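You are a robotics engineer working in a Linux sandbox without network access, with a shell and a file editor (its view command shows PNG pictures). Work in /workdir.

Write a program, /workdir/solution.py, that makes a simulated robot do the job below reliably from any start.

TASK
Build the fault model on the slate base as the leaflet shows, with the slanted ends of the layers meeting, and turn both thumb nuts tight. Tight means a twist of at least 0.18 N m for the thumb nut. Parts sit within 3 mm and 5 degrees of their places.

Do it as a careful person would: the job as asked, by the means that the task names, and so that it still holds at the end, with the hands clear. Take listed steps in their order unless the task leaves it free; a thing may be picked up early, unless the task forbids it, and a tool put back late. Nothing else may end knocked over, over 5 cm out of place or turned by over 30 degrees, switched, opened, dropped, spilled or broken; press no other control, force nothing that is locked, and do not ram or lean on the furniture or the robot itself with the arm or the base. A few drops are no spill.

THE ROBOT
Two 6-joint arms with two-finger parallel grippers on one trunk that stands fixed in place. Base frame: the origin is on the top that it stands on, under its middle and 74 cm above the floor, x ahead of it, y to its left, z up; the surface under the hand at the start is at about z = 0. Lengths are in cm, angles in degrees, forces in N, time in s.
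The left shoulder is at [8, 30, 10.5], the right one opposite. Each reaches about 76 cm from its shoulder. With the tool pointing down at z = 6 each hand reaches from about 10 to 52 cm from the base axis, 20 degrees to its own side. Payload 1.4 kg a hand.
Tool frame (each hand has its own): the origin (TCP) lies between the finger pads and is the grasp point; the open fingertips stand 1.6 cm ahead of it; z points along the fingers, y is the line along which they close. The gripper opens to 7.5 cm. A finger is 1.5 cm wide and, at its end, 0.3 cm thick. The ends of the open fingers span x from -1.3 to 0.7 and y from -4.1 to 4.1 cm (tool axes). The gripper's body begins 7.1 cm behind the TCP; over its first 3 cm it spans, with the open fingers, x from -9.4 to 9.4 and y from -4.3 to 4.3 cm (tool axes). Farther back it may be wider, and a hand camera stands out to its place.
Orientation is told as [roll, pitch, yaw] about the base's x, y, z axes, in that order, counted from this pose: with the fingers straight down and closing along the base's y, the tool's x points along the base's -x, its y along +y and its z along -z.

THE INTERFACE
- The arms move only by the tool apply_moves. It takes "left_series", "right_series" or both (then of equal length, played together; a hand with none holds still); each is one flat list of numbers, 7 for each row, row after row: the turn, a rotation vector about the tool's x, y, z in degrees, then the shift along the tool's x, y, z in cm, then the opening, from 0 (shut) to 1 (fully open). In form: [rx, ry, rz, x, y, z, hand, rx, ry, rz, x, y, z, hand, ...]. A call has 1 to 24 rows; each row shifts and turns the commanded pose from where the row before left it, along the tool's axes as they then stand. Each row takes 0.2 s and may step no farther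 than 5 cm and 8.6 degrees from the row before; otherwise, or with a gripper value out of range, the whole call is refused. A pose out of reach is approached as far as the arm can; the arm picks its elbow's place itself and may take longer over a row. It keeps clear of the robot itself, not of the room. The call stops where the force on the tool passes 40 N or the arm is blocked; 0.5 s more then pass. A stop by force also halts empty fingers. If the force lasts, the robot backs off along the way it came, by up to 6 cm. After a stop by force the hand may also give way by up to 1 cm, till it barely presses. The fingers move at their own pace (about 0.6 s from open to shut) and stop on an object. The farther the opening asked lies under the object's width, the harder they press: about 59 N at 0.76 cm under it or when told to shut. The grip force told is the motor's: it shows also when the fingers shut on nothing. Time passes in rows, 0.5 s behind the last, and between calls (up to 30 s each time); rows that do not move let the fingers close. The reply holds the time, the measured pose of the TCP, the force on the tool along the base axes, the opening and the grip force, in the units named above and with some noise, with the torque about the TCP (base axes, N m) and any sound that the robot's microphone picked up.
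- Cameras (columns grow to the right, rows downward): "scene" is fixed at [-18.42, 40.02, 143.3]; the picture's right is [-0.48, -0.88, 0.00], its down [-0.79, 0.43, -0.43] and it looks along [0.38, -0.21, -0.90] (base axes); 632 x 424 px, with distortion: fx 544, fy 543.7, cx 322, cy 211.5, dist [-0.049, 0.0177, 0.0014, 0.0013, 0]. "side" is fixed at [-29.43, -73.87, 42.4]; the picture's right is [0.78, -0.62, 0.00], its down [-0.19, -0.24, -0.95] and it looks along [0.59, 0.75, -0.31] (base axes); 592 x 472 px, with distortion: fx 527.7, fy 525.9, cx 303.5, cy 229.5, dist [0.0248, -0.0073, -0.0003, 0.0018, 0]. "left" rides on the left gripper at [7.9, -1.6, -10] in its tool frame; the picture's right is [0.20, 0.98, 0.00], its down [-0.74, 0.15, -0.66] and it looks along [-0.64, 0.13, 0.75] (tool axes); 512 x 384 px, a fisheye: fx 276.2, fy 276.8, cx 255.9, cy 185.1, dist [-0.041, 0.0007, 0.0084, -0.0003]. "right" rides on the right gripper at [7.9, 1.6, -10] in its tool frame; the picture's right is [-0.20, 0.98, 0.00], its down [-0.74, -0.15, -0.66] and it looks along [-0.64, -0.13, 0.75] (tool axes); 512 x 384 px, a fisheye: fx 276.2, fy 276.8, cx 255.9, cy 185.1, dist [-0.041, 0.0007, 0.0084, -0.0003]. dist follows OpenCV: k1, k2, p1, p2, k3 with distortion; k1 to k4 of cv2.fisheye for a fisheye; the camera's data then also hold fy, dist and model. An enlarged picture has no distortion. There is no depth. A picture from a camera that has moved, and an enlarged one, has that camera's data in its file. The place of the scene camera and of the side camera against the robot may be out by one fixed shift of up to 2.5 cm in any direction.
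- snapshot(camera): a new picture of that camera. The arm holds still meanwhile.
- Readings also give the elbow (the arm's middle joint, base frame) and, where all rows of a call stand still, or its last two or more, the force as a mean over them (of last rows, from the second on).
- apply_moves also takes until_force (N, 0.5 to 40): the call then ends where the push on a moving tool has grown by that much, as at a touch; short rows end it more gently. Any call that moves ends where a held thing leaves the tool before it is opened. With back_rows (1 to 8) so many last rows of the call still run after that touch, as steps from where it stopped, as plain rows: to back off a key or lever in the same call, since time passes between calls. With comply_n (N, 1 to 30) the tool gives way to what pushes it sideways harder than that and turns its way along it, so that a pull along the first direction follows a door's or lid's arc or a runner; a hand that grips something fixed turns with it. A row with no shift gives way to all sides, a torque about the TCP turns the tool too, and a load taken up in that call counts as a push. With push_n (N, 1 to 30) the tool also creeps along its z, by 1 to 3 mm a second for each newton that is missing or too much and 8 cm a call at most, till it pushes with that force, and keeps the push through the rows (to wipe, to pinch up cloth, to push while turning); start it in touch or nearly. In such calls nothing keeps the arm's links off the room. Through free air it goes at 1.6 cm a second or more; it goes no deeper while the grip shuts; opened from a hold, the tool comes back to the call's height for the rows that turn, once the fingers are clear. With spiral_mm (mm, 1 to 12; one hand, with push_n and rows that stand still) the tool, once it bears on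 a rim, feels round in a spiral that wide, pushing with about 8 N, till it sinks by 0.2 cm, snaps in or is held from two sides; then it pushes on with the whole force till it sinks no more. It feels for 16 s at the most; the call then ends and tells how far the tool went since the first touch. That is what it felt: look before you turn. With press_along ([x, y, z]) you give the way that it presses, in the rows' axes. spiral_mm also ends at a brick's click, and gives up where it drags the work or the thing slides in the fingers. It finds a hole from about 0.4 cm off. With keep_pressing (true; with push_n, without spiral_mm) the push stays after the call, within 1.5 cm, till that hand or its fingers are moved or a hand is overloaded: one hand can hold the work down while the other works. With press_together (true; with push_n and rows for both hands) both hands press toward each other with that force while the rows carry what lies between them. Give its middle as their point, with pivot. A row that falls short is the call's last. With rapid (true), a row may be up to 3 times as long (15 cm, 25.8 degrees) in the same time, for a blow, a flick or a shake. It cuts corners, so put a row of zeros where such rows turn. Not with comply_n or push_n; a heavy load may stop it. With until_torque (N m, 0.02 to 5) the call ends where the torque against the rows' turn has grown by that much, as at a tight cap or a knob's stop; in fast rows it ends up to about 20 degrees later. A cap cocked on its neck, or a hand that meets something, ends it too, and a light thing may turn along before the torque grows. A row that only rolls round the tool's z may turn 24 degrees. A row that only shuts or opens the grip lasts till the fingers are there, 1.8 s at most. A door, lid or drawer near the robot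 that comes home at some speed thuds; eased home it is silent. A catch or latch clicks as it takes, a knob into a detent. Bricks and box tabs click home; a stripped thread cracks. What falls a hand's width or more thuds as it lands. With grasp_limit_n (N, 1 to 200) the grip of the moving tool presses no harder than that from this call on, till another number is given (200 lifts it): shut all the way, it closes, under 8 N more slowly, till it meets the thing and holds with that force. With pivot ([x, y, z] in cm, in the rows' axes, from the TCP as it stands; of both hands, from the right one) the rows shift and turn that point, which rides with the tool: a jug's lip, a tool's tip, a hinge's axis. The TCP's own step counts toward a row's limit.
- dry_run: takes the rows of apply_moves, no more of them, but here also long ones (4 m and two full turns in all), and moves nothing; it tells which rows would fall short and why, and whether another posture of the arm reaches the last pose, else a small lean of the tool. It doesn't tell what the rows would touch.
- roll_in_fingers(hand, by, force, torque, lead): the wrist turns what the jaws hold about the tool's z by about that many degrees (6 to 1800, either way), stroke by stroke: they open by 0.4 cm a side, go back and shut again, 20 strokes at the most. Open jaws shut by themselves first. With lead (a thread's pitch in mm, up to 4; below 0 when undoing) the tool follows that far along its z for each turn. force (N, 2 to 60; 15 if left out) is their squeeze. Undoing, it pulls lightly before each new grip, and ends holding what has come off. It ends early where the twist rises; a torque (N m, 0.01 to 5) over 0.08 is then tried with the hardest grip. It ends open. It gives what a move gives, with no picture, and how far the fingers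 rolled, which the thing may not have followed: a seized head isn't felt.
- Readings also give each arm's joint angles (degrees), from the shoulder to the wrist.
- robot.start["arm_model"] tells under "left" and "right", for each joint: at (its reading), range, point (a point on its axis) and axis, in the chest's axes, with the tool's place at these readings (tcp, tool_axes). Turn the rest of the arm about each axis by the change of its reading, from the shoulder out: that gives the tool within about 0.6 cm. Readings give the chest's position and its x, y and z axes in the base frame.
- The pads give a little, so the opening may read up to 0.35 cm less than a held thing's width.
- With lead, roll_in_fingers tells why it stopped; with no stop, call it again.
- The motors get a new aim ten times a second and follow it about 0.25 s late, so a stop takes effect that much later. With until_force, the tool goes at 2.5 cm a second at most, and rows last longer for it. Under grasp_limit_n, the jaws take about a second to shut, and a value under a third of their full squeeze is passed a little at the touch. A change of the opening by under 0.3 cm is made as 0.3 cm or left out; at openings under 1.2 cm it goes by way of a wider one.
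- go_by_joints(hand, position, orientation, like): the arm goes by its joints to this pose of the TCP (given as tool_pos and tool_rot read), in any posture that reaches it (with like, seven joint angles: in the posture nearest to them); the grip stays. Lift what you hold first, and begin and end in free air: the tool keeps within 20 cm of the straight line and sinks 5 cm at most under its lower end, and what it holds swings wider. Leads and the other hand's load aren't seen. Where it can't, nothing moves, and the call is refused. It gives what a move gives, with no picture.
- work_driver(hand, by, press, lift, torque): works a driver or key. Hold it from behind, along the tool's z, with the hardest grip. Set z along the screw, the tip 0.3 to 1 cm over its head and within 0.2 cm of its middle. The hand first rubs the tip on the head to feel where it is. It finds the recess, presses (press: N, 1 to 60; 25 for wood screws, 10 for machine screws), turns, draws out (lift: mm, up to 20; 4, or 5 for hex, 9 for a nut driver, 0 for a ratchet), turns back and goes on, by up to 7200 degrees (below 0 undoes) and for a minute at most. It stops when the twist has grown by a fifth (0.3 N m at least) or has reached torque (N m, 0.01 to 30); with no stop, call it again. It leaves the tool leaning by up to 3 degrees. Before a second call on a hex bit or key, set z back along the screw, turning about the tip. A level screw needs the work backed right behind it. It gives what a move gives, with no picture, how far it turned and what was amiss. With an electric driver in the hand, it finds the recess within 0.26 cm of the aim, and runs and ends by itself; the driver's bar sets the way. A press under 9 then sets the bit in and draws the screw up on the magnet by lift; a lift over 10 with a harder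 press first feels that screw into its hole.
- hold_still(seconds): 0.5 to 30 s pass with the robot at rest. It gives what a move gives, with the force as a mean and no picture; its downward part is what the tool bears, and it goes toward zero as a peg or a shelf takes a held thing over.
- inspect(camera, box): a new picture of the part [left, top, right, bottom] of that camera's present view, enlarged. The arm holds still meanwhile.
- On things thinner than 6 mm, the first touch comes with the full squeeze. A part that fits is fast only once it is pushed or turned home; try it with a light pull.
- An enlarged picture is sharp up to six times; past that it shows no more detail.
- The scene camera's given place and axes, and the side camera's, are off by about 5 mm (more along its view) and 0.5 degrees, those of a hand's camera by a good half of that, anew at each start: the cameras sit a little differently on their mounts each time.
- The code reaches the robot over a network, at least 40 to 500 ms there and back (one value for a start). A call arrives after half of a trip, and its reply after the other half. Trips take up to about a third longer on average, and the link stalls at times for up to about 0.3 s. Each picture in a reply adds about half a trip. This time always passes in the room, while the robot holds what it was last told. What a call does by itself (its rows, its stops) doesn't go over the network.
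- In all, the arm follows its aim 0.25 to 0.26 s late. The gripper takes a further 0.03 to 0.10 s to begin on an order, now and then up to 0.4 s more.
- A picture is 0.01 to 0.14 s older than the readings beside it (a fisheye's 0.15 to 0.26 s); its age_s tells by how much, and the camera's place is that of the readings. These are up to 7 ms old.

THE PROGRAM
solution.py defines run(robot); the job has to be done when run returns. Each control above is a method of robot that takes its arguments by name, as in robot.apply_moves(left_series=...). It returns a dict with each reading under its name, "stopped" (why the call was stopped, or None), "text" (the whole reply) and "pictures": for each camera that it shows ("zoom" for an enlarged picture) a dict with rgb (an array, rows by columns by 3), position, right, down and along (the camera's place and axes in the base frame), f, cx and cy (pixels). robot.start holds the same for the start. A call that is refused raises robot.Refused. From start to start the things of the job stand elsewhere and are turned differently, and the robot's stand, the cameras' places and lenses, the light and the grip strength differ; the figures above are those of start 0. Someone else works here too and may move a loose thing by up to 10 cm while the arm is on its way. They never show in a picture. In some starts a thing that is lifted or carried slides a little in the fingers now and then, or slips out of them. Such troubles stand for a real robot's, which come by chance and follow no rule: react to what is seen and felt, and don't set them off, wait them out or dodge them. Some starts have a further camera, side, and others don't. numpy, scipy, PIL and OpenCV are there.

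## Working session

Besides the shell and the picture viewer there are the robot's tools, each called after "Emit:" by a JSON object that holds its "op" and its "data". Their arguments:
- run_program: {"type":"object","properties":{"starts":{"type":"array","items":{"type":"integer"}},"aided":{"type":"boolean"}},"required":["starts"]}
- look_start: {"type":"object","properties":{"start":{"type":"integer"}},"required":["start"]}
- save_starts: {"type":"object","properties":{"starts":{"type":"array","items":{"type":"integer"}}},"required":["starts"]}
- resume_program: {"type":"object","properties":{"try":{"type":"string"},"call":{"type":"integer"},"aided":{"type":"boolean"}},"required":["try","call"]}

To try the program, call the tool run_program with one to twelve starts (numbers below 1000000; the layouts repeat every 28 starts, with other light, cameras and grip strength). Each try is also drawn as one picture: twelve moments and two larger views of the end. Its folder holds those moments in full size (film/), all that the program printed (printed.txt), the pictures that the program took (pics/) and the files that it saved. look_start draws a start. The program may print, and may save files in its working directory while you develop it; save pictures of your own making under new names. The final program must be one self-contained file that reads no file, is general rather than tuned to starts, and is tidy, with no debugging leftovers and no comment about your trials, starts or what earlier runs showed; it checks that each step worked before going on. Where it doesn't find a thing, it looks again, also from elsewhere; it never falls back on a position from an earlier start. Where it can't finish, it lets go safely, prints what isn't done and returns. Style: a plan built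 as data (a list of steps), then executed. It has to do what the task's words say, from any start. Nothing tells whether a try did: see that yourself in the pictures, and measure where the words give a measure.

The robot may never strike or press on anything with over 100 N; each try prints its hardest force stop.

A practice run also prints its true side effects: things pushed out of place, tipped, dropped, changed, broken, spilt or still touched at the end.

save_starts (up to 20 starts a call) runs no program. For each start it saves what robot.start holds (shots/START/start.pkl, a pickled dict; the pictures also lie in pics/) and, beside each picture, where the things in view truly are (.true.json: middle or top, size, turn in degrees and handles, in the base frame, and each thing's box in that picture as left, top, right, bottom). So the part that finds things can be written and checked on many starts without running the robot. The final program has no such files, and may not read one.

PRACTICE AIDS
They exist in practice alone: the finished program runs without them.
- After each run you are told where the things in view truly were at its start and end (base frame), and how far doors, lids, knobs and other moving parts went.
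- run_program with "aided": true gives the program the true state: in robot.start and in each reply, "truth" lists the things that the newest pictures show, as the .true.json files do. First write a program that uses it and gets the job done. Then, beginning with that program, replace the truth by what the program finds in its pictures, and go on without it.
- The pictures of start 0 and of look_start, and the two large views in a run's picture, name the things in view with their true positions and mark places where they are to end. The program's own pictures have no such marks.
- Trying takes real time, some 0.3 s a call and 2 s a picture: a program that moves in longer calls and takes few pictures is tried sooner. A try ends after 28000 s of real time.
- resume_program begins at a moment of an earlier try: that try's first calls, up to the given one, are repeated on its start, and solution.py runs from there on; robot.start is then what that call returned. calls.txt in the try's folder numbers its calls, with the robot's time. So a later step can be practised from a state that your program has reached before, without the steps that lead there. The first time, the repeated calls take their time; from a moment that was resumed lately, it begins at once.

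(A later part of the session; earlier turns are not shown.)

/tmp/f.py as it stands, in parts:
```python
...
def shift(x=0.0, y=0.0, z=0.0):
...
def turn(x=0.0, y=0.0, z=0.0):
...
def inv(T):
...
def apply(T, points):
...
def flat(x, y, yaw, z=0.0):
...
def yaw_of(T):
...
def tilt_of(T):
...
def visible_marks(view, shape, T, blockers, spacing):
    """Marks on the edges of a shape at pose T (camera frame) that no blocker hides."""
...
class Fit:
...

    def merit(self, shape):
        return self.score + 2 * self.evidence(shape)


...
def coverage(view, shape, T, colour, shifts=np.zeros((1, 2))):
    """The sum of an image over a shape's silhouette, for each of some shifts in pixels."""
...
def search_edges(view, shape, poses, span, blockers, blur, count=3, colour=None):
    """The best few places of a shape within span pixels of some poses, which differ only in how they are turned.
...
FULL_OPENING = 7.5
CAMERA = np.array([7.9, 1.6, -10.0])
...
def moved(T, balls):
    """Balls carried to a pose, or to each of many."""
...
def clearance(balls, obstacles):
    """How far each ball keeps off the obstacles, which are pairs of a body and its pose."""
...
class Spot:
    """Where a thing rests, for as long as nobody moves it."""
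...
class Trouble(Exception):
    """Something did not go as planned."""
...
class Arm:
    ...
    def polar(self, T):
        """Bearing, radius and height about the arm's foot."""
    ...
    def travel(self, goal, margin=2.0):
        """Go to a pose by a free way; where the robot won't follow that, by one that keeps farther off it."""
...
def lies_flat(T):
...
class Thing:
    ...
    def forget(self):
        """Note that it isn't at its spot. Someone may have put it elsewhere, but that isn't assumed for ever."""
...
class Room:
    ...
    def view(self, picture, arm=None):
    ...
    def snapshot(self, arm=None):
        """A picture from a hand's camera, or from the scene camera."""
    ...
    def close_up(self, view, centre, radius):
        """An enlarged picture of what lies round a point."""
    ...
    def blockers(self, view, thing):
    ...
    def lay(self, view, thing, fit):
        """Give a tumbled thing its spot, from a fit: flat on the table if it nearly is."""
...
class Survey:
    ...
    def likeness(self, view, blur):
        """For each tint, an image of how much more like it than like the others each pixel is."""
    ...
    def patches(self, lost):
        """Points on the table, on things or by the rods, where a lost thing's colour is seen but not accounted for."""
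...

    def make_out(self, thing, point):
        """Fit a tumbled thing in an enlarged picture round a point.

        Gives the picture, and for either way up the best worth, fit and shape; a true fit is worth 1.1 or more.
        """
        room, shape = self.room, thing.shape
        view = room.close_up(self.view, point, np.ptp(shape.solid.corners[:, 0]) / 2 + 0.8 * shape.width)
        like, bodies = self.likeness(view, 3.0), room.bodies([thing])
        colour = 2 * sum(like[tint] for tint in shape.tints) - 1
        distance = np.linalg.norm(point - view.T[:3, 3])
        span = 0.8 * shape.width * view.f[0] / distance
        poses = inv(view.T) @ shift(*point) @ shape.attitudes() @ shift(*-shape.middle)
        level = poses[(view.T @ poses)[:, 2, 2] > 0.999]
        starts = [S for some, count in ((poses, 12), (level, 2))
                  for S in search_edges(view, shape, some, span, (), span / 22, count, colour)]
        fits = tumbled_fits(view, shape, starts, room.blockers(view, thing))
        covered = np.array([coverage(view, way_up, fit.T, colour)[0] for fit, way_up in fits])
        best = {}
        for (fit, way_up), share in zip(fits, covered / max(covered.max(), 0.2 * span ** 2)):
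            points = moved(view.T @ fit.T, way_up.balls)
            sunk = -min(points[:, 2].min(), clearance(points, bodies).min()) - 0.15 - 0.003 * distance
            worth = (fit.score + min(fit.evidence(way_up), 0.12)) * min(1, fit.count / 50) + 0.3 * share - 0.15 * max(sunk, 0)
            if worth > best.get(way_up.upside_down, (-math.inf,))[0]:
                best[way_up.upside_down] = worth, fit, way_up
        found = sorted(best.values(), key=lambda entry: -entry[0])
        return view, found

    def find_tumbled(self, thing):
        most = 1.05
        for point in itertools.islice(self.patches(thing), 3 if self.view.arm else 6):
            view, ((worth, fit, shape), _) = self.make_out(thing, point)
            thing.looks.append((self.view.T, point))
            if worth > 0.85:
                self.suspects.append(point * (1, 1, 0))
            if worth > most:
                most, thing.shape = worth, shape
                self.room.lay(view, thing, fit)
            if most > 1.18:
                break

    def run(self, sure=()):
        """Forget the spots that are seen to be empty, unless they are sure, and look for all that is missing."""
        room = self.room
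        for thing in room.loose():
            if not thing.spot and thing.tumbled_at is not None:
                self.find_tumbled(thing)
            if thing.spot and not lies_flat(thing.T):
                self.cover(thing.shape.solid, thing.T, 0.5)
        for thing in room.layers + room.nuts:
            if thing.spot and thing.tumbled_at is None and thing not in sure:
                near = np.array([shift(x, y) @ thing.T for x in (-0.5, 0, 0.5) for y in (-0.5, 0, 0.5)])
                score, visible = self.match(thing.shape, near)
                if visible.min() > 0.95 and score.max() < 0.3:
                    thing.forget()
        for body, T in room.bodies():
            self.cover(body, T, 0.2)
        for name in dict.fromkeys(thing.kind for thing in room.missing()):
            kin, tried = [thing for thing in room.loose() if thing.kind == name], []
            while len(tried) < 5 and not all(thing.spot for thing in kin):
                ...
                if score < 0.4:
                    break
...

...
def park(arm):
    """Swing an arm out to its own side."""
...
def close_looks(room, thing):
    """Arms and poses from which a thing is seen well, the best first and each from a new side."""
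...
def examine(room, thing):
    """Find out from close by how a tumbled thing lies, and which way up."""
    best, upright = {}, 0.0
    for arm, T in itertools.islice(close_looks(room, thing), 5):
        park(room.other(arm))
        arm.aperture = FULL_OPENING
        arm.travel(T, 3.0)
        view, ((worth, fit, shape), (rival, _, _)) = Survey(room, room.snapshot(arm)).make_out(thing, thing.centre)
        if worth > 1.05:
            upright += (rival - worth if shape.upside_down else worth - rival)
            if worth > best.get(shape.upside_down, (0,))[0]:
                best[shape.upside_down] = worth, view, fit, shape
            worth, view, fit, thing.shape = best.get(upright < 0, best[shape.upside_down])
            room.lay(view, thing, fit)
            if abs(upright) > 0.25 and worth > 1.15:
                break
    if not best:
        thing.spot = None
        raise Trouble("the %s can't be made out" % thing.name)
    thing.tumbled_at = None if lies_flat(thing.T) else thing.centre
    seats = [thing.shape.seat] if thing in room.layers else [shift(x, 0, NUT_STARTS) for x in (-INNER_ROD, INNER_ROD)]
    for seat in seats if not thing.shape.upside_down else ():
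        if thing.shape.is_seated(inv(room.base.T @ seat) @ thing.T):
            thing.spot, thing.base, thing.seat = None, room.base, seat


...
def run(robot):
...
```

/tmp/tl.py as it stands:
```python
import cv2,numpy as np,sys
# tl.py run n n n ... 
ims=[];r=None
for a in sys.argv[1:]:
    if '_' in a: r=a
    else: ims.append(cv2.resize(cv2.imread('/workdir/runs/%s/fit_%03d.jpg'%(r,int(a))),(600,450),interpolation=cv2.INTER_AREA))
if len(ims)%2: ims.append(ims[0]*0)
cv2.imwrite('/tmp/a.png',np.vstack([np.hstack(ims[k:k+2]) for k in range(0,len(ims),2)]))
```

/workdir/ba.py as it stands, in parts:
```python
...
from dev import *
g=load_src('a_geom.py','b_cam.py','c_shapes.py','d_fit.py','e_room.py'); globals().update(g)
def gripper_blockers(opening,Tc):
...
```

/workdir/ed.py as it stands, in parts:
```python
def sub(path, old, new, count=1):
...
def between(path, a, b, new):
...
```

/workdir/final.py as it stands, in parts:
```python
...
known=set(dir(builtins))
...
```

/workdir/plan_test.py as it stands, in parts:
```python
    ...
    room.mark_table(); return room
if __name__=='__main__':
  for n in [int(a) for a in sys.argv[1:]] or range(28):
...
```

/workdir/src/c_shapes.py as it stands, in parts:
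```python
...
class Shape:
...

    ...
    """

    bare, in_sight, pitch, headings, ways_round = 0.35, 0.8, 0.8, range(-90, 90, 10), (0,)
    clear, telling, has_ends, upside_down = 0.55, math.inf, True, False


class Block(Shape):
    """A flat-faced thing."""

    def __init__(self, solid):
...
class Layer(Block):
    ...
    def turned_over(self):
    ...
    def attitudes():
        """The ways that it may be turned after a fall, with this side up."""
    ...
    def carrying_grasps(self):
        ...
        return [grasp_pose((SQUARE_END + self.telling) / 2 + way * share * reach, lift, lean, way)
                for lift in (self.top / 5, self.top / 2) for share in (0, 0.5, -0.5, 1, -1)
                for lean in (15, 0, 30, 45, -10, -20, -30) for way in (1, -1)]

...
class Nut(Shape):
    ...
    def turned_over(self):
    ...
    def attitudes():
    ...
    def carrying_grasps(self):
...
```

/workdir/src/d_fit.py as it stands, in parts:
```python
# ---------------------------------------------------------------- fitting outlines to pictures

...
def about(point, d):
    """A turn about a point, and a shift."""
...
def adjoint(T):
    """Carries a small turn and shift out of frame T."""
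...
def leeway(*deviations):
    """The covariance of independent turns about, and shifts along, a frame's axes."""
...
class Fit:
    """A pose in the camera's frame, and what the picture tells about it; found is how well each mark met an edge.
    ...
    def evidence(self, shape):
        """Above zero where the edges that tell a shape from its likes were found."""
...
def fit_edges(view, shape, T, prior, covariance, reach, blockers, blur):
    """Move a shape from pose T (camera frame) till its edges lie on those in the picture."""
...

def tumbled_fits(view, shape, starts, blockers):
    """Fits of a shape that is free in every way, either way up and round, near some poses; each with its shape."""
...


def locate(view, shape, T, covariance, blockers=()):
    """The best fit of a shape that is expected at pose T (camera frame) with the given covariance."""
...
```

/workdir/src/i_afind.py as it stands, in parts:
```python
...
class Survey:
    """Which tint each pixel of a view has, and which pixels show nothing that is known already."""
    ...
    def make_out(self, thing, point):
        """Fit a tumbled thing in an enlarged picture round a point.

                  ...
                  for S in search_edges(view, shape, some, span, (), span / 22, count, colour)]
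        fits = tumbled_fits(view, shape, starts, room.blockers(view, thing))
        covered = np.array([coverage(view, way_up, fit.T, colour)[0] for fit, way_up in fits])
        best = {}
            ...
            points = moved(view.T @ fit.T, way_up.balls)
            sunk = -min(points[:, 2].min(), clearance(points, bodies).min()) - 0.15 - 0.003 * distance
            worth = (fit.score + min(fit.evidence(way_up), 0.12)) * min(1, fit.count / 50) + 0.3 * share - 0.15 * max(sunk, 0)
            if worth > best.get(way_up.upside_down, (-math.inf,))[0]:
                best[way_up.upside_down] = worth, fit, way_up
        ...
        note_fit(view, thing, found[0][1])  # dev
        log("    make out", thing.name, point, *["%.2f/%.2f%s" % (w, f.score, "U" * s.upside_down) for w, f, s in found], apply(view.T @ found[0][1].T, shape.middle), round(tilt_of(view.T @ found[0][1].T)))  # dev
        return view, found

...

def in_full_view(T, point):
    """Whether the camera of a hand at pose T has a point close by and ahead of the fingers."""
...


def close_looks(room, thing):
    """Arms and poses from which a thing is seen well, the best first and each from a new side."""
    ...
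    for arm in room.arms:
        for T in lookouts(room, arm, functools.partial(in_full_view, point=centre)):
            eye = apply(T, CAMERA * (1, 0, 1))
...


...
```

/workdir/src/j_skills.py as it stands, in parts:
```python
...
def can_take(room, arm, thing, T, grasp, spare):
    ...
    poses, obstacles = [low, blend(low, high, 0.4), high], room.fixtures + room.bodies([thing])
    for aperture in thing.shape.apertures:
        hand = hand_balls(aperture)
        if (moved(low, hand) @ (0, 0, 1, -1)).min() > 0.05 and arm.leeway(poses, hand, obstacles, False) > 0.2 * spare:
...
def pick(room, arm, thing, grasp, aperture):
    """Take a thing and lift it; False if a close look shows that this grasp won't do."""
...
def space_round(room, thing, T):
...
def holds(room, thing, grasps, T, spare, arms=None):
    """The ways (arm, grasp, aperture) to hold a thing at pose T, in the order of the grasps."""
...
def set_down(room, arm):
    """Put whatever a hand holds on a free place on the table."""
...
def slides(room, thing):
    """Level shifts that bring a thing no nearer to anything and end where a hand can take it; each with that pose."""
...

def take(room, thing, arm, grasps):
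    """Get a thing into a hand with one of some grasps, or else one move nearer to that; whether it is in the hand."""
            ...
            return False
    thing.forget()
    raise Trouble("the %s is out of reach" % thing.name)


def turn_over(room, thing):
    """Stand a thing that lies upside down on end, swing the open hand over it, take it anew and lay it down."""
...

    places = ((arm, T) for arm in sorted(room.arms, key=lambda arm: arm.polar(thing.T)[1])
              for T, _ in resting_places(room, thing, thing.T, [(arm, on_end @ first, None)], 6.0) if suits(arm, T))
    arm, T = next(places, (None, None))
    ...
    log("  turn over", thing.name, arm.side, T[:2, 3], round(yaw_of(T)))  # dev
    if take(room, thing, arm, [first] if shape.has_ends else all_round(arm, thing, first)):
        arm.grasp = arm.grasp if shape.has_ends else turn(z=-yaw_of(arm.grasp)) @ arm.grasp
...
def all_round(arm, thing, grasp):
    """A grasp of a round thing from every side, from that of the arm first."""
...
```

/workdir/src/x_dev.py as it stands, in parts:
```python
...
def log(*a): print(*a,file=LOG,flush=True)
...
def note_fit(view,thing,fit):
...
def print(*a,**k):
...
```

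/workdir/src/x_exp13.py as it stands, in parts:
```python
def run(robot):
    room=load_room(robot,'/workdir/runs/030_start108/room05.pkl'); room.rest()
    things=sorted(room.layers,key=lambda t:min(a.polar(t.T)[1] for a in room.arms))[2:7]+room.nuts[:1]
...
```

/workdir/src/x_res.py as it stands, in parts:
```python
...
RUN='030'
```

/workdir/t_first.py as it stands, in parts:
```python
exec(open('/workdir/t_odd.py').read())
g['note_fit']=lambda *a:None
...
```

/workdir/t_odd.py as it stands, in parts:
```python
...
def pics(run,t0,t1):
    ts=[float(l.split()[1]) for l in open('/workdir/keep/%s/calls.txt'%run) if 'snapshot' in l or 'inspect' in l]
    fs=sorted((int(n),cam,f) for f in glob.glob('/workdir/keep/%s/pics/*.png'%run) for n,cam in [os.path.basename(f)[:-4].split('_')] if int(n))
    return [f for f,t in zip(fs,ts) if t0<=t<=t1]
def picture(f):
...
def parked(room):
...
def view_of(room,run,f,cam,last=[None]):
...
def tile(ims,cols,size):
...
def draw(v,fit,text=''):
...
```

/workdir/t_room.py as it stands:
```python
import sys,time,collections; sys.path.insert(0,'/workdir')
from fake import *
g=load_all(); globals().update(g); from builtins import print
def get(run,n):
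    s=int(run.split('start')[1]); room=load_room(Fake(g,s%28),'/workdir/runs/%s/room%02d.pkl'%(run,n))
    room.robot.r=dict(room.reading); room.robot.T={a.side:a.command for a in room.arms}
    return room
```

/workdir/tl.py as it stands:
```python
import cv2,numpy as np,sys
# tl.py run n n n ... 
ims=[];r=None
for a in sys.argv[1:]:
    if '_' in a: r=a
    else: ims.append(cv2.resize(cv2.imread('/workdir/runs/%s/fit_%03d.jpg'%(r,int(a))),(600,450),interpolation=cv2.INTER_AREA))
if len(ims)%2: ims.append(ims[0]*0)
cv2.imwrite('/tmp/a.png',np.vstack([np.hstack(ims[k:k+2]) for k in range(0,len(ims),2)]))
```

View /tmp/a.png

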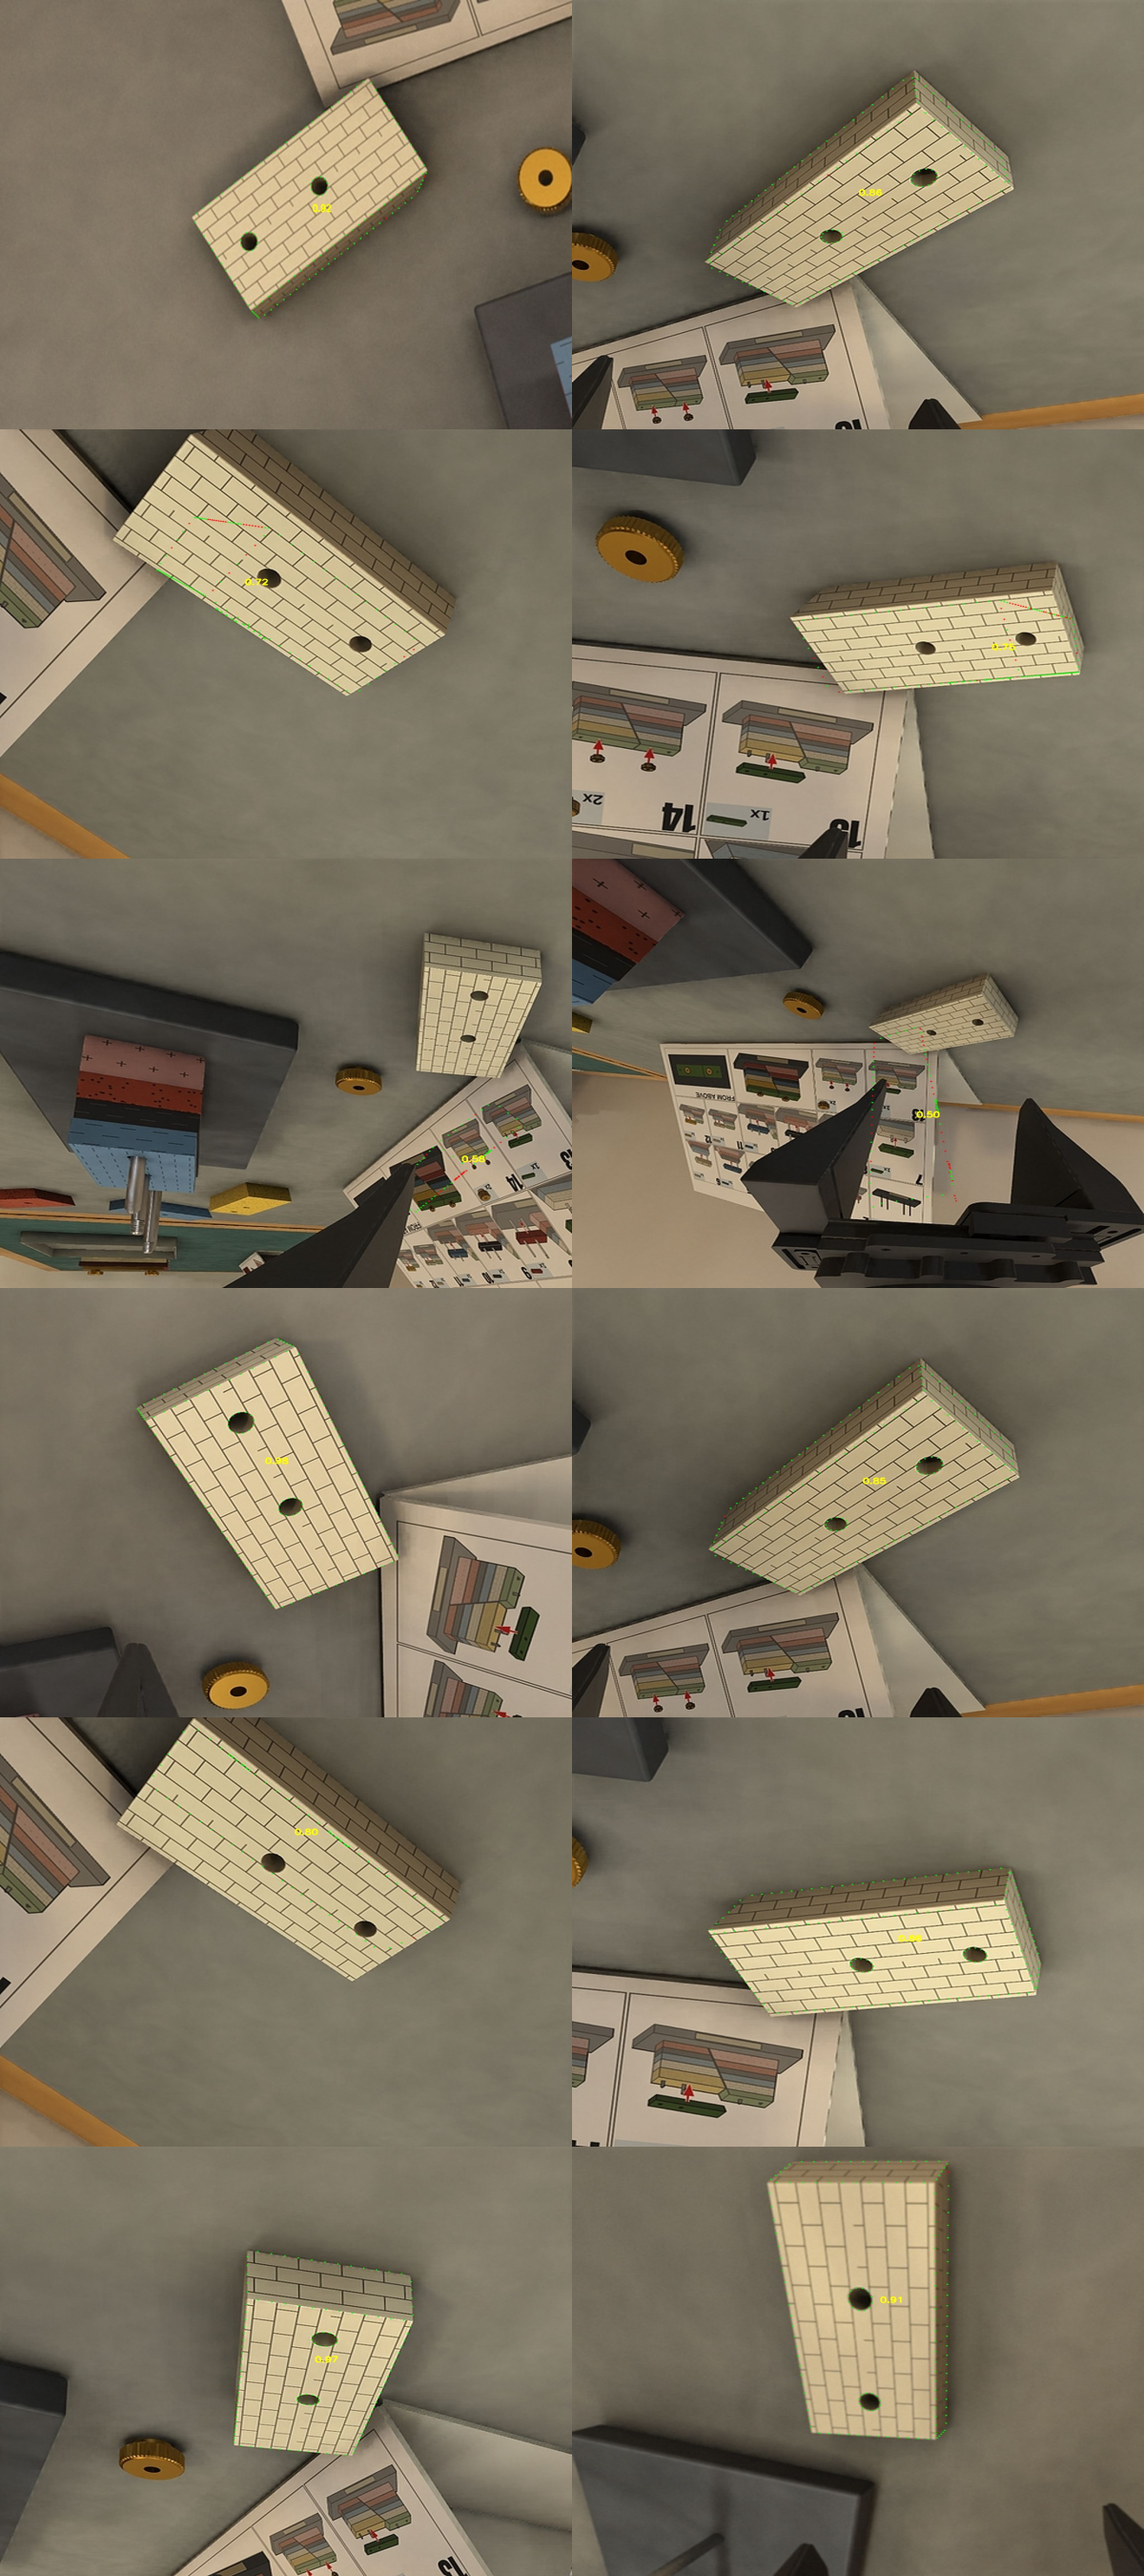

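```bash
cd /workdir && cat > /tmp/t8.py <<'E'
exec(open('/workdir/t_room.py').read())
room=get('033_start115',1); th=room.layers[3]
for roll in (39,-39):
    T=shift(33.4,-8.26,2.03)@turn(z=171)@turn(x=roll)@shift(*-th.shape.middle); print(roll,space_round(room,th,T),apply(T,th.shape.solid.corners)[:,2].min())
roll=max((39,-39),key=lambda r:space_round(room,th,shift(33.4,-8.26,2.03)@turn(z=171)@turn(x=r)@shift(*-th.shape.middle)))
th.spot=Spot(room.estimate,shift(33.4,-8.26,2.03)@turn(z=171)@turn(x=roll)@shift(*-th.shape.middle),.3,2)
print([(t.name,t.centre) for t in room.things if t.placed and np.linalg.norm(t.centre-th.centre)<18])
t0=time.time()
for s,g_ in slides(room,th): print(s)
print(time.time()-t0)
shape,now,centre=th.shape,th.T,th.centre
for distance, heading in itertools.product((6, 4, 9, 13), (90, -90, 0, 180, 45, -45, 135, -135)):
    slide = apply(turn(z=yaw_of(now) + heading), (distance, 0, 0)); goal = flat(*(centre + slide)[:2], yaw_of(now)) @ shift(-shape.middle[0])
    if space_round(room,th,goal)>0: print(slide,round(space_round(room,th,goal),2),min(space_round(room,th,shift(*d)@now) for d in np.linspace(0,slide,20)))
E
python3 /tmp/t8.py; python3 tl.py 033_start115 1 3
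```

```text
39 -0.5806380701541247 -0.03915366858020275
-39 0.407174214975897 -0.03915366858020275
[('slate base', array([36.32,  7.36,  1.1 ])), ('left pink layer', array([36.39,  3.26,  3.4 ])), ('left red layer', array([36.4,  2.7,  5.4])), ('left black layer', array([36.4 ,  2.33,  6.85])), ('left blue layer', array([33.4 , -8.26,  2.03])), ('right red layer', array([ 20.57, -11.57,   0.8 ])), ('right blue layer', array([ 42.84, -13.3 ,   0.8 ])), ('right yellow layer', array([ 34.5 , -17.22,   1.2 ])), ('thumb nut', array([ 21.9 , -20.  ,   0.98]))]
0.030007362365722656
```

View /tmp/a.png

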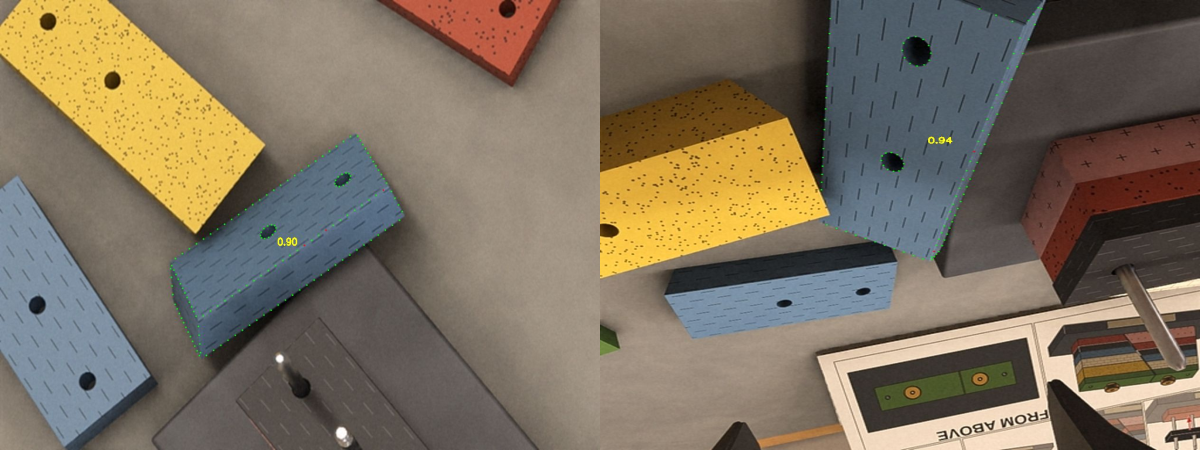

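```bash
cd /workdir && python3 - <<'E'
from ed import *
sub('j_skills.py','''    for aperture in thing.shape.apertures:
        hand''','''    for aperture in thing.shape.apertures + (() if lies_flat(T) else (thing.shape.width + 0.9,)):
        hand''')
sub('c_shapes.py','for lift in (self.top / 5, self.top / 2)','for lift in (self.top / 5, self.top - 0.7)')
sub('j_skills.py','''def take(room, thing''','''def make_room(room, thing):
    """Put a thing's close neighbour elsewhere; whether a hand could."""
    for other in room.layers + room.nuts:
        if other.spot and other is not thing and clearance(moved(other.T, other.shape.balls), [(thing.shape.solid, thing.T)]).min() < 1.3:
            for arm, grasp, aperture in holds(room, other, other.shape.carrying_grasps(), other.T, 2.0):
                log("  make room", other.name)  # dev
                if pick(room, arm, other, grasp, aperture):
                    set_down(room, arm)
                return True
    return False


def take(room, thing''')
sub('j_skills.py','''    thing.forget()
    raise Trouble("the %s is out of reach" % thing.name)''','''    if not make_room(room, thing):
        thing.forget()
        raise Trouble("the %s is out of reach" % thing.name)
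    return False''')
sub('j_skills.py','def turn_over(room, thing):','def turn_over(room, thing, favourite):')
sub('j_skills.py','''    places = ((arm, T) for arm in sorted(room.arms, key=lambda arm: arm.polar(thing.T)[1])
''','''    grasps = {arm: [first] if shape.has_ends else all_round(arm, thing, first) for arm in (favourite, room.other(favourite))}
    places = ((arm, T) for arm in sorted(grasps, key=lambda arm: not any(holds(room, thing, grasps[arm], thing.T, 4.0, [arm])))
''')
sub('j_skills.py','take(room, thing, arm, [first] if shape.has_ends else all_round(arm, thing, first))','take(room, thing, arm, grasps[arm])')
sub('j_skills.py','            turn_over(room, thing)','            turn_over(room, thing, arm)')
# close looks
between('d_fit.py','def tumbled_fits','def locate','''def tumbled_fits(view, shape, starts, blockers, rough):
    """Fits of a shape that is free in every way, either way up and round, near some poses; each with its shape."""
    found = []
    for way_up in (shape, shape.turned_over()):
        A = adjoint(shift(*way_up.middle))
        doubt = A @ (leeway(8, 8, 8, 3, 3, 3) if rough else leeway(1, 1, 1.5, 0.3, 0.3, 0.2)) @ A.T
        for T, swivel in itertools.product(starts, shape.ways_round):
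            fit = Fit(T @ about(way_up.middle, (0, 0, swivel, 0, 0, 0)))
            reach = 0.17 * shape.width * view.f[0] / np.linalg.norm(T[:3, 3])
            for share in (1.0, 0.5, 0.5) if rough else ():
                fit = fit_edges(view, way_up, fit.T, fit.T, doubt, share * reach, blockers, 2.6 * share * view.blur)
            found.append((fit if rough else locate(view, way_up, fit.T, doubt, blockers), way_up))
    return found


''')
sub('i_afind.py','''        fits = tumbled_fits(view, shape, starts, room.blockers(view, thing))
''','''        fits = tumbled_fits(view, shape, starts, room.blockers(view, thing), True)
        if thing.spot:
            fits += tumbled_fits(view, shape, [inv(view.T) @ thing.T], room.blockers(view, thing), False)
''')
sub('i_afind.py','''            sunk = -min(points[:, 2].min(), clearance(points, bodies).min()) - 0.15 - 0.003 * distance
            worth = (fit.score + min(fit.evidence(way_up), 0.12)) * min(1, fit.count / 50) + 0.3 * share - 0.15 * max(sunk, 0)
''','''            afloat = min(points[:, 2].min(), clearance(points, bodies).min())
            worth = (fit.score + min(fit.evidence(way_up), 0.12)) * min(1, fit.count / 50) + 0.3 * share
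            worth -= 0.15 * max(abs(afloat - 0.3) - 0.45 - 0.003 * distance, 0)
            if thing.spot:
                worth -= 0.05 * max(np.linalg.norm(apply(view.T @ fit.T, way_up.middle) - point) - 1, 0)
''')
between('i_afind.py','def in_full_view','def close_looks','''def in_full_view(T, point, cos=0.9):
    """Whether the camera of a hand at pose T has a point close by, in a cone ahead of the fingers."""
    ray = apply(inv(T), point) - CAMERA * (1, 0, 1)
    return cos * np.linalg.norm(ray) < ray @ (-0.35, 0, 0.94) < 40


''')
sub('i_afind.py','functools.partial(in_full_view, point=centre)','functools.partial(in_full_view, point=centre, cos=0.96)')
E
cat > t_mk.py <<'E'
"""Replay make_out on the zooms of a resumed run: t_mk.py RUN roomrun roomN thingindex x y z yaw roll pitch upside"""
exec(open('/workdir/t_odd.py').read())
g['log']=lambda *a:print(*a) if 'make out' in a[0] else None
def replay(run,rr,rn,k,c,yaw,roll,pitch,U,last):
    room=get(rr,rn); th=(room.layers+room.nuts)[k]; parked(room); th.base=None
    if th.shape.upside_down!=U: th.shape=th.shape.turned_over()
    fs=sorted((int(n),cam,f) for f in glob.glob('/workdir/keep/%s/pics/*.png'%run) for n,cam in [os.path.basename(f)[:-4].split('_')] if int(n))
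    for (n,cam,f),(n2,cam2,f2) in list(zip(fs,fs[1:]))[:last]:
        if cam in('left','right') and cam2=='zoom':
            th.spot=Spot(room.estimate,shift(*c)@turn(z=yaw)@turn(y=pitch)@turn(x=roll)@shift(*-th.shape.middle),.3,2)
            v=view_of(room,run,f,cam); room.robot.inspect=lambda **k:{'pictures':{'zoom':picture(f2)}}
            Survey(room,v).make_out(th,th.centre)
if __name__=='__main__':
    replay('032_start108','030_start108',12,4,(51.56,23.36,1),102,0,0,True,26)
    replay('033_start115','030_start115',10,3,(33.44,-8.16,2.03),171,-39,0,False,30)
E
for r in 032_start108 033_start115; do mkdir -p keep/$r; cp -r runs/$r/pics runs/$r/calls.txt keep/$r/; done; ls keep/032_start108/pics | head -8 | xargs; python3 t_mk.py
```

```text
368_scene.json 368_scene.png 373_scene.json 373_scene.png 374_zoom.json 374_zoom.png 377_left.json 377_left.png
    make out left cream layer [51.56 23.36  1.  ] 1.23/0.94U 1.08/0.87 [51.53 23.2   0.96] 0
    make out left cream layer [51.56 23.36  1.  ] 0.99/0.94U 0.88/0.70 [51.46 23.35  0.91] 0
    make out left cream layer [51.56 23.36  1.  ] 1.12/0.90U 0.97/0.83 [51.56 23.4   0.87] 0
    make out left cream layer [51.56 23.36  1.  ] 1.14/0.97U 1.03/0.92 [51.65 23.17  0.83] 1
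    make out left cream layer [51.56 23.36  1.  ] 1.02/0.79U 0.99/0.79 [52.24 23.29  2.02] 42
    make out left cream layer [51.56 23.36  1.  ] 1.31/0.98U 1.16/0.82 [51.56 23.16  1.02] 0
    make out left cream layer [51.56 23.36  1.  ] 1.19/0.94U 1.04/0.87 [51.56 23.23  0.96] 0
    make out left cream layer [51.56 23.36  1.  ] -1.36/0.76U -1.40/0.80 [51.76 23.24  0.11] 56
    make out left cream layer [51.56 23.36  1.  ] 1.15/0.90U 1.01/0.83 [51.56 23.39  0.9 ] 0
    make out left cream layer [51.56 23.36  1.  ] 1.18/0.97U 1.04/0.91 [51.62 23.32  0.93] 0
    make out left blue layer [33.44 -8.16  2.03] 0.81/0.71U 0.65/0.74 [35.42 -7.53  3.46] 46
    make out left blue layer [33.44 -8.16  2.03] 1.21/0.94 1.03/0.84U [33.45 -8.03  2.01] 39
    make out left blue layer [33.44 -8.16  2.03] 1.23/0.91 1.03/0.80U [33.28 -8.35  2.  ] 39
    make out left blue layer [33.44 -8.16  2.03] 1.25/0.92 1.12/0.86U [33.43 -7.98  1.99] 39
    make out left blue layer [33.44 -8.16  2.03] 0.93/0.75 0.76/0.72U [ 34.25 -10.01   6.04] 46
    make out left blue layer [33.44 -8.16  2.03] 0.76/0.75U 0.74/0.80 [35.5  -7.77  3.72] 45
    make out left blue layer [33.44 -8.16  2.03] 1.21/0.93 1.04/0.84U [33.46 -8.04  2.03] 39
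    make out left blue layer [33.44 -8.16  2.03] 1.24/0.90 1.04/0.80U [33.34 -8.32  2.  ] 39
    make out left blue layer [33.44 -8.16  2.03] 1.21/0.92 1.07/0.85U [33.47 -8.04  1.98] 39
```

```bash
cd /workdir && cat > /tmp/t9.py <<'E'
__name__='x'; exec(open('/workdir/t_mk.py').read())
ims=[]; tf=g['tumbled_fits']
def tf2(view,shape,starts,bl,rough):
    r=tf(view,shape,starts,bl,rough)
    if not rough:
        print(['%.2f/%d'%(f.score,f.count) for f,s in r])
        if r[0][0].score<0.85: ims.append(draw(view,r[0][0])); m=visible_marks(view,shape,starts[0],[],6); ims.append(draw(view,Fit(starts[0],marks=m,found=np.zeros(len(m)))))
    return r
g['tumbled_fits']=tf2
replay('032_start108','030_start108',12,4,(51.56,23.36,1),102,0,0,True,26)
replay('033_start115','030_start115',10,3,(33.44,-8.16,2.03),171,39,0,False,30)
tile(ims,4,(300,300))
E
python3 /tmp/t9.py | cut -c1-110
```

```text
['0.94/192', '0.75/169', '0.87/189', '0.76/189']
    make out left cream layer [51.56 23.36  1.  ] 1.23/0.94U 1.08/0.87 [51.53 23.2   0.96] 0
['0.94/162', '0.78/158', '0.83/174', '0.73/144']
    make out left cream layer [51.56 23.36  1.  ] 0.99/0.94U 0.88/0.70 [51.46 23.35  0.91] 0
['0.90/180', '0.74/159', '0.83/178', '0.73/177']
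    make out left cream layer [51.56 23.36  1.  ] 1.12/0.90U 0.97/0.83 [51.56 23.4   0.87] 0
['0.98/115', '0.76/113', '0.91/109', '0.76/109']
    make out left cream layer [51.56 23.36  1.  ] 1.14/0.97U 1.03/0.92 [51.65 23.17  0.83] 1
['0.90/104', '0.66/104', '0.84/103', '0.65/103']
    make out left cream layer [51.56 23.36  1.  ] 1.02/0.79U 0.99/0.79 [52.24 23.29  2.02] 42
['0.98/168', '0.86/136', '0.91/160', '0.82/162']
    make out left cream layer [51.56 23.36  1.  ] 1.31/0.98U 1.16/0.82 [51.56 23.16  1.02] 0
['0.94/192', '0.78/169', '0.87/189', '0.76/189']
    make out left cream layer [51.56 23.36  1.  ] 1.19/0.94U 1.04/0.87 [51.56 23.23  0.96] 0
['0.94/159', '0.78/174', '0.84/172', '0.71/172']
    make out left cream layer [51.56 23.36  1.  ] -1.36/0.76U -1.40/0.80 [51.76 23.24  0.11] 56
['0.90/201', '0.76/177', '0.83/197', '0.73/198']
    make out left cream layer [51.56 23.36  1.  ] 1.15/0.90U 1.01/0.83 [51.56 23.39  0.9 ] 0
['0.97/154', '0.76/154', '0.91/148', '0.79/148']
    make out left cream layer [51.56 23.36  1.  ] 1.18/0.97U 1.04/0.91 [51.62 23.32  0.93] 0
['0.38/158', '0.40/150', '0.37/153', '0.33/147']
    make out left blue layer [33.44 -8.16  2.03] 0.81/0.71U 0.65/0.74 [35.42 -7.53  3.46] 46
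['0.37/148', '0.43/116', '0.36/140', '0.40/116']
    make out left blue layer [33.44 -8.16  2.03] 1.21/0.94 1.03/0.84U [33.45 -8.03  2.01] 39
['0.45/151', '0.43/154', '0.47/134', '0.42/135']
    make out left blue layer [33.44 -8.16  2.03] 1.23/0.91 1.03/0.80U [33.28 -8.35  2.  ] 39
['0.40/190', '0.36/193', '0.40/194', '0.32/195']
    make out left blue layer [33.44 -8.16  2.03] 1.25/0.92 1.12/0.86U [33.43 -7.98  1.99] 39
['0.34/146', '0.29/156', '0.34/166', '0.33/150']
    make out left blue layer [33.44 -8.16  2.03] 0.93/0.75 0.76/0.72U [ 34.25 -10.01   6.04] 46
['0.35/157', '0.39/150', '0.35/150', '0.33/153']
    make out left blue layer [33.44 -8.16  2.03] 0.76/0.75U 0.74/0.80 [35.5  -7.77  3.72] 45
['0.37/145', '0.43/117', '0.38/147', '0.41/114']
    make out left blue layer [33.44 -8.16  2.03] 1.21/0.93 1.04/0.84U [33.46 -8.04  2.03] 39
['0.44/150', '0.41/152', '0.47/131', '0.41/135']
    make out left blue layer [33.44 -8.16  2.03] 1.25/0.90 1.05/0.80U [33.34 -8.32  2.  ] 39
['0.38/192', '0.37/185', '0.41/196', '0.33/188']
    make out left blue layer [33.44 -8.16  2.03] 1.21/0.92 1.07/0.85U [33.47 -8.04  1.98] 39
```

View /tmp/a.png

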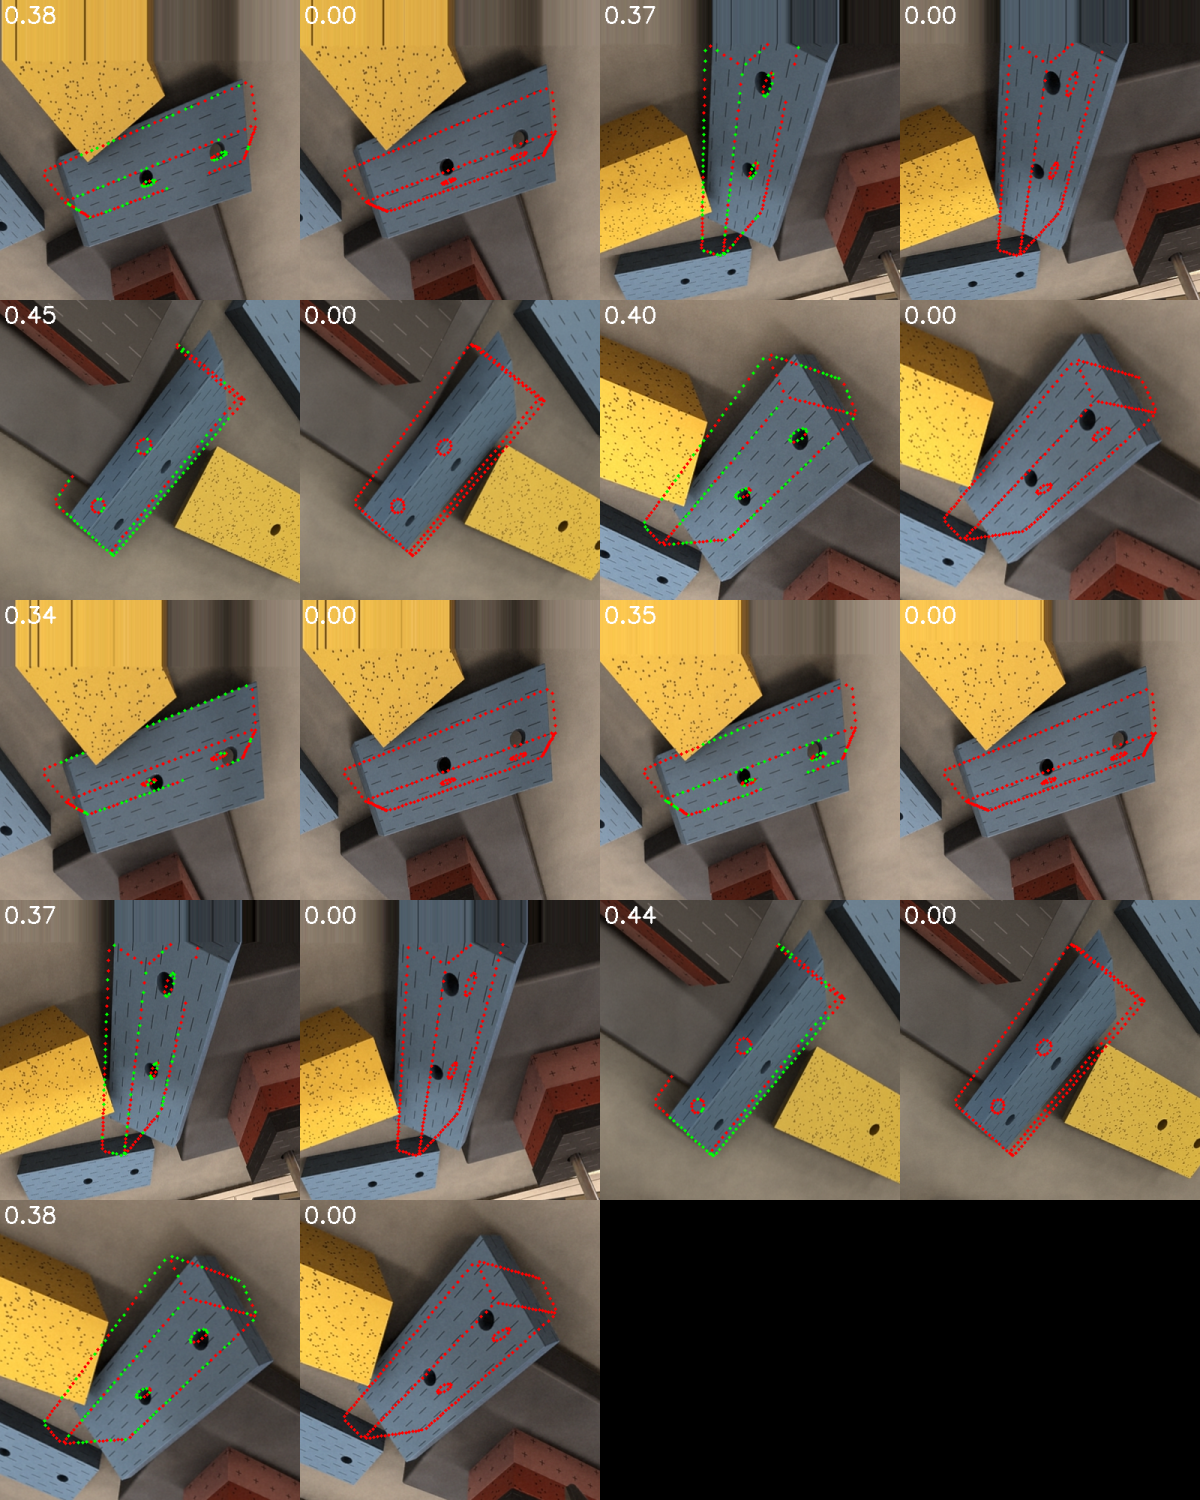

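```bash
cd /workdir && python3 - <<'E'
from ed import *
between('d_fit.py','def tumbled_fits','def locate','''def either_way(shape, T, swivel, slack):
    """A shape either way up and round at a pose: each time the shape, its pose and the covariance of that."""
    for way_up, angle in itertools.product((shape, shape.turned_over()), shape.ways_round):
        A = adjoint(shift(*way_up.middle))
        yield way_up, T @ about(way_up.middle, (0, 0, angle, 0, 0, 0)), A @ leeway(*[swivel] * 3, *[slack] * 3) @ A.T


def fit_freely(view, shape, T, covariance, blockers):
    """Fit a shape whose pose is only roughly known."""
    fit, reach = Fit(T), 0.17 * shape.width * view.f[0] / np.linalg.norm(T[:3, 3])
    for share in (1.0, 0.5, 0.5):
        fit = fit_edges(view, shape, fit.T, fit.T, covariance, share * reach, blockers, 2.6 * share * view.blur)
    return fit


''')
between('i_afind.py','    def make_out','    def run(self','''    def make_out(self, thing, point):
        """Fit a tumbled thing round a point: the worth (over 1.05 if it is true), picture, fit and shape."""
        room, shape = self.room, thing.shape
        view = room.close_up(self.view, point, shape.length / 2 + 0.8 * shape.width)
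        like, bodies, blockers = self.likeness(view, 3.0), room.bodies([thing]), room.blockers(view, thing)
        colour = 2 * sum(like[tint] for tint in shape.tints) - 1
        distance = np.linalg.norm(point - view.T[:3, 3])
        span = 0.8 * shape.width * view.f[0] / distance
        poses = inv(view.T) @ shift(*point) @ shape.attitudes() @ shift(*-shape.middle)
        level = poses[(view.T @ poses)[:, 2, 2] > 0.999]
        fits = [(fit_freely(view, way_up, T, doubt, blockers), way_up) for some, count in ((poses, 12), (level, 2))
                for start in search_edges(view, shape, some, span, (), span / 22, count, colour)
                for way_up, T, doubt in either_way(shape, start, 8, 3)]
        covered = np.array([coverage(view, way_up, fit.T, colour)[0] for fit, way_up in fits])
        worths = 0.3 * covered / max(covered.max(), 0.2 * span ** 2)
        for k, (fit, way_up) in enumerate(fits):
            points = moved(view.T @ fit.T, way_up.balls)
            afloat = min(points[:, 2].min(), clearance(points, bodies).min())
            worths[k] += fit.likeness(way_up) - 0.15 * max(abs(afloat - 0.3) - 0.45 - 0.003 * distance, 0)
        fit, way_up = fits[worths.argmax()]
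        note_fit(view, thing, fit)  # dev
        log("    make out", thing.name, point, "%.2f/%.2f%s" % (worths.max(), fit.score, "U" * way_up.upside_down), apply(view.T @ fit.T, shape.middle), round(tilt_of(view.T @ fit.T)))  # dev
        return worths.max(), view, fit, way_up

    def find_tumbled(self, thing):
        most = 1.05
        for point in itertools.islice(self.patches(thing), 3 if self.view.arm else 6):
            worth, view, fit, shape = self.make_out(thing, point)
            thing.looks.append((self.view.T, point))
            if worth > 0.85:
                self.suspects.append(point * (1, 1, 0))
            if worth > most:
                most, thing.shape = worth, shape
                self.room.lay(view, thing, fit)
            if most > 1.18:
                break

''')
sub('d_fit.py','''    def merit(self, shape):''','''    def likeness(self, shape):
        """About 1 where the shape lies just so, and less for one that is the wrong way up or round."""
        return (self.score + min(self.evidence(shape), 0.12)) * min(1, self.count / 50)

    def merit(self, shape):''')
sub('c_shapes.py','''    clear, telling, has_ends, upside_down = 0.55, math.inf, True, False
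''','''    clear, telling, has_ends, upside_down = 0.55, math.inf, True, False

    @property
    def length(self):
        return np.ptp(self.solid.corners[:, 0])
''')
between('i_afind.py','''    best, upright = {}, 0.0''','''    thing.tumbled_at = None if lies_flat''','''    best, upright = {}, 0.0
    for arm, look in itertools.islice(close_looks(room, thing), 4):
        park(room.other(arm))
        arm.aperture = FULL_OPENING
        arm.travel(look, 3.0)
        view, now = room.close_up(room.snapshot(arm), thing.centre, thing.shape.length / 2 + 2.5), [0.0, 0.0]
        for shape, T, doubt in either_way(thing.shape, inv(view.T) @ thing.T, 3, 0.5):
            fit = locate(view, shape, T, doubt, room.blockers(view, thing))
            now[shape.upside_down] = max(now[shape.upside_down], fit.likeness(shape))
            if fit.likeness(shape) > best.get(shape.upside_down, (0.8,))[0]:
                best[shape.upside_down] = fit.likeness(shape), view, fit, shape
                note_fit(view, thing, fit)  # dev
        log("    look", np.array(now))  # dev
        if max(now) > 0.8:
            upright += now[0] - now[1]
            likeness, view, fit, thing.shape = best.get(upright < 0, best[now[1] > now[0]])
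            room.lay(view, thing, fit)
            if abs(upright) > 0.25 and likeness > 0.9:
                break
    if not best:
        thing.spot = None
        raise Trouble("the %s can't be made out" % thing.name)
''')
E
python3 final.py /tmp/f.py | head -2; ./build.sh x_dev.py x_res.py; cat > lg.sh <<'E'
for r in "$@"; do echo "---- $r"; grep -v "      fit\|      twin\|^saved\|^PRINT\|in hand\|missing \[\]\|stops so far" runs/$r*/log.txt | cut -c1-170; done
E
chmod +x lg.sh
```

```text
undefined set() 
unused {None, '_'} 
```

Emit:
{"op": "resume_program", "data": {"try": "030_start120", "call": 149, "aided": true}}

```text
start 120: the program ran to its end; ended at 570 s after 191 calls; force stops 0; side effects: none; picture: runs/034_start120/film.png
truly, at the start (base frame, cm): slate base middle [36.8, 20.1, 6.7], turned -97.0 degrees; pink layer middle [31.6, 52.8, 1.2], turned -113.0 degrees; red layer middle [30.3, -22.5, 0.8], turned 120.0 degrees; black layer middle [53.5, 56.3, 0.7], turned -124.0 degrees; blue layer middle [59.3, -17.7, 0.8], turned 133.0 degrees; cream layer middle [14.2, 49.3, 1.0], turned -13.0 degrees; green layer middle [9.6, -6.8, 0.7], turned 164.0 degrees; red layer middle [33.5, -4.1, 0.8], turned -82.0 degrees; black layer middle [16.8, 59.5, 0.7], turned -12.0 degrees; blue layer middle [15.4, 3.1, 0.8], turned 24.0 degrees; cream layer middle [20.6, 30.4, 1.0], turned -162.0 degrees; yellow layer middle [44.0, -4.0, 1.2], turned -98.0 degrees; green layer middle [41.3, 43.7, 0.7], turned 82.0 degrees; thumb nut middle [23.0, 15.3, 0.7], turned -77.0 degrees; thumb nut middle [30.3, 39.5, 0.7], turned 125.0 degrees; leaflet middle [63.7, 21.6, 13.3], turned -95.0 degrees
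truly, at the end (base frame, cm): slate base middle [36.8, 20.1, 6.7], turned -97.0 degrees; pink layer middle [23.9, -6.1, 1.2], turned -105.0 degrees; red layer middle [30.3, -22.5, 0.8], turned 120.0 degrees; black layer middle [53.5, 56.3, 0.7], turned -124.0 degrees; blue layer middle [59.3, -17.7, 0.8], turned 133.0 degrees; cream layer middle [14.2, 49.3, 1.0], turned -13.0 degrees; green layer middle [9.6, -6.8, 0.7], turned 164.0 degrees; red layer middle [33.5, -4.1, 0.8], turned -82.0 degrees; black layer middle [16.8, 59.5, 0.7], turned -12.0 degrees; blue layer middle [15.4, 3.1, 0.8], turned 24.0 degrees; cream layer middle [20.6, 30.4, 1.0], turned -162.0 degrees; yellow layer middle [44.0, -4.0, 1.2], turned -98.0 degrees; green layer middle [41.3, 43.7, 0.7], turned 82.0 degrees; thumb nut middle [23.0, 15.3, 0.7], turned -77.0 degrees; thumb nut middle [30.3, 39.5, 0.7], turned 125.0 degrees
True
```

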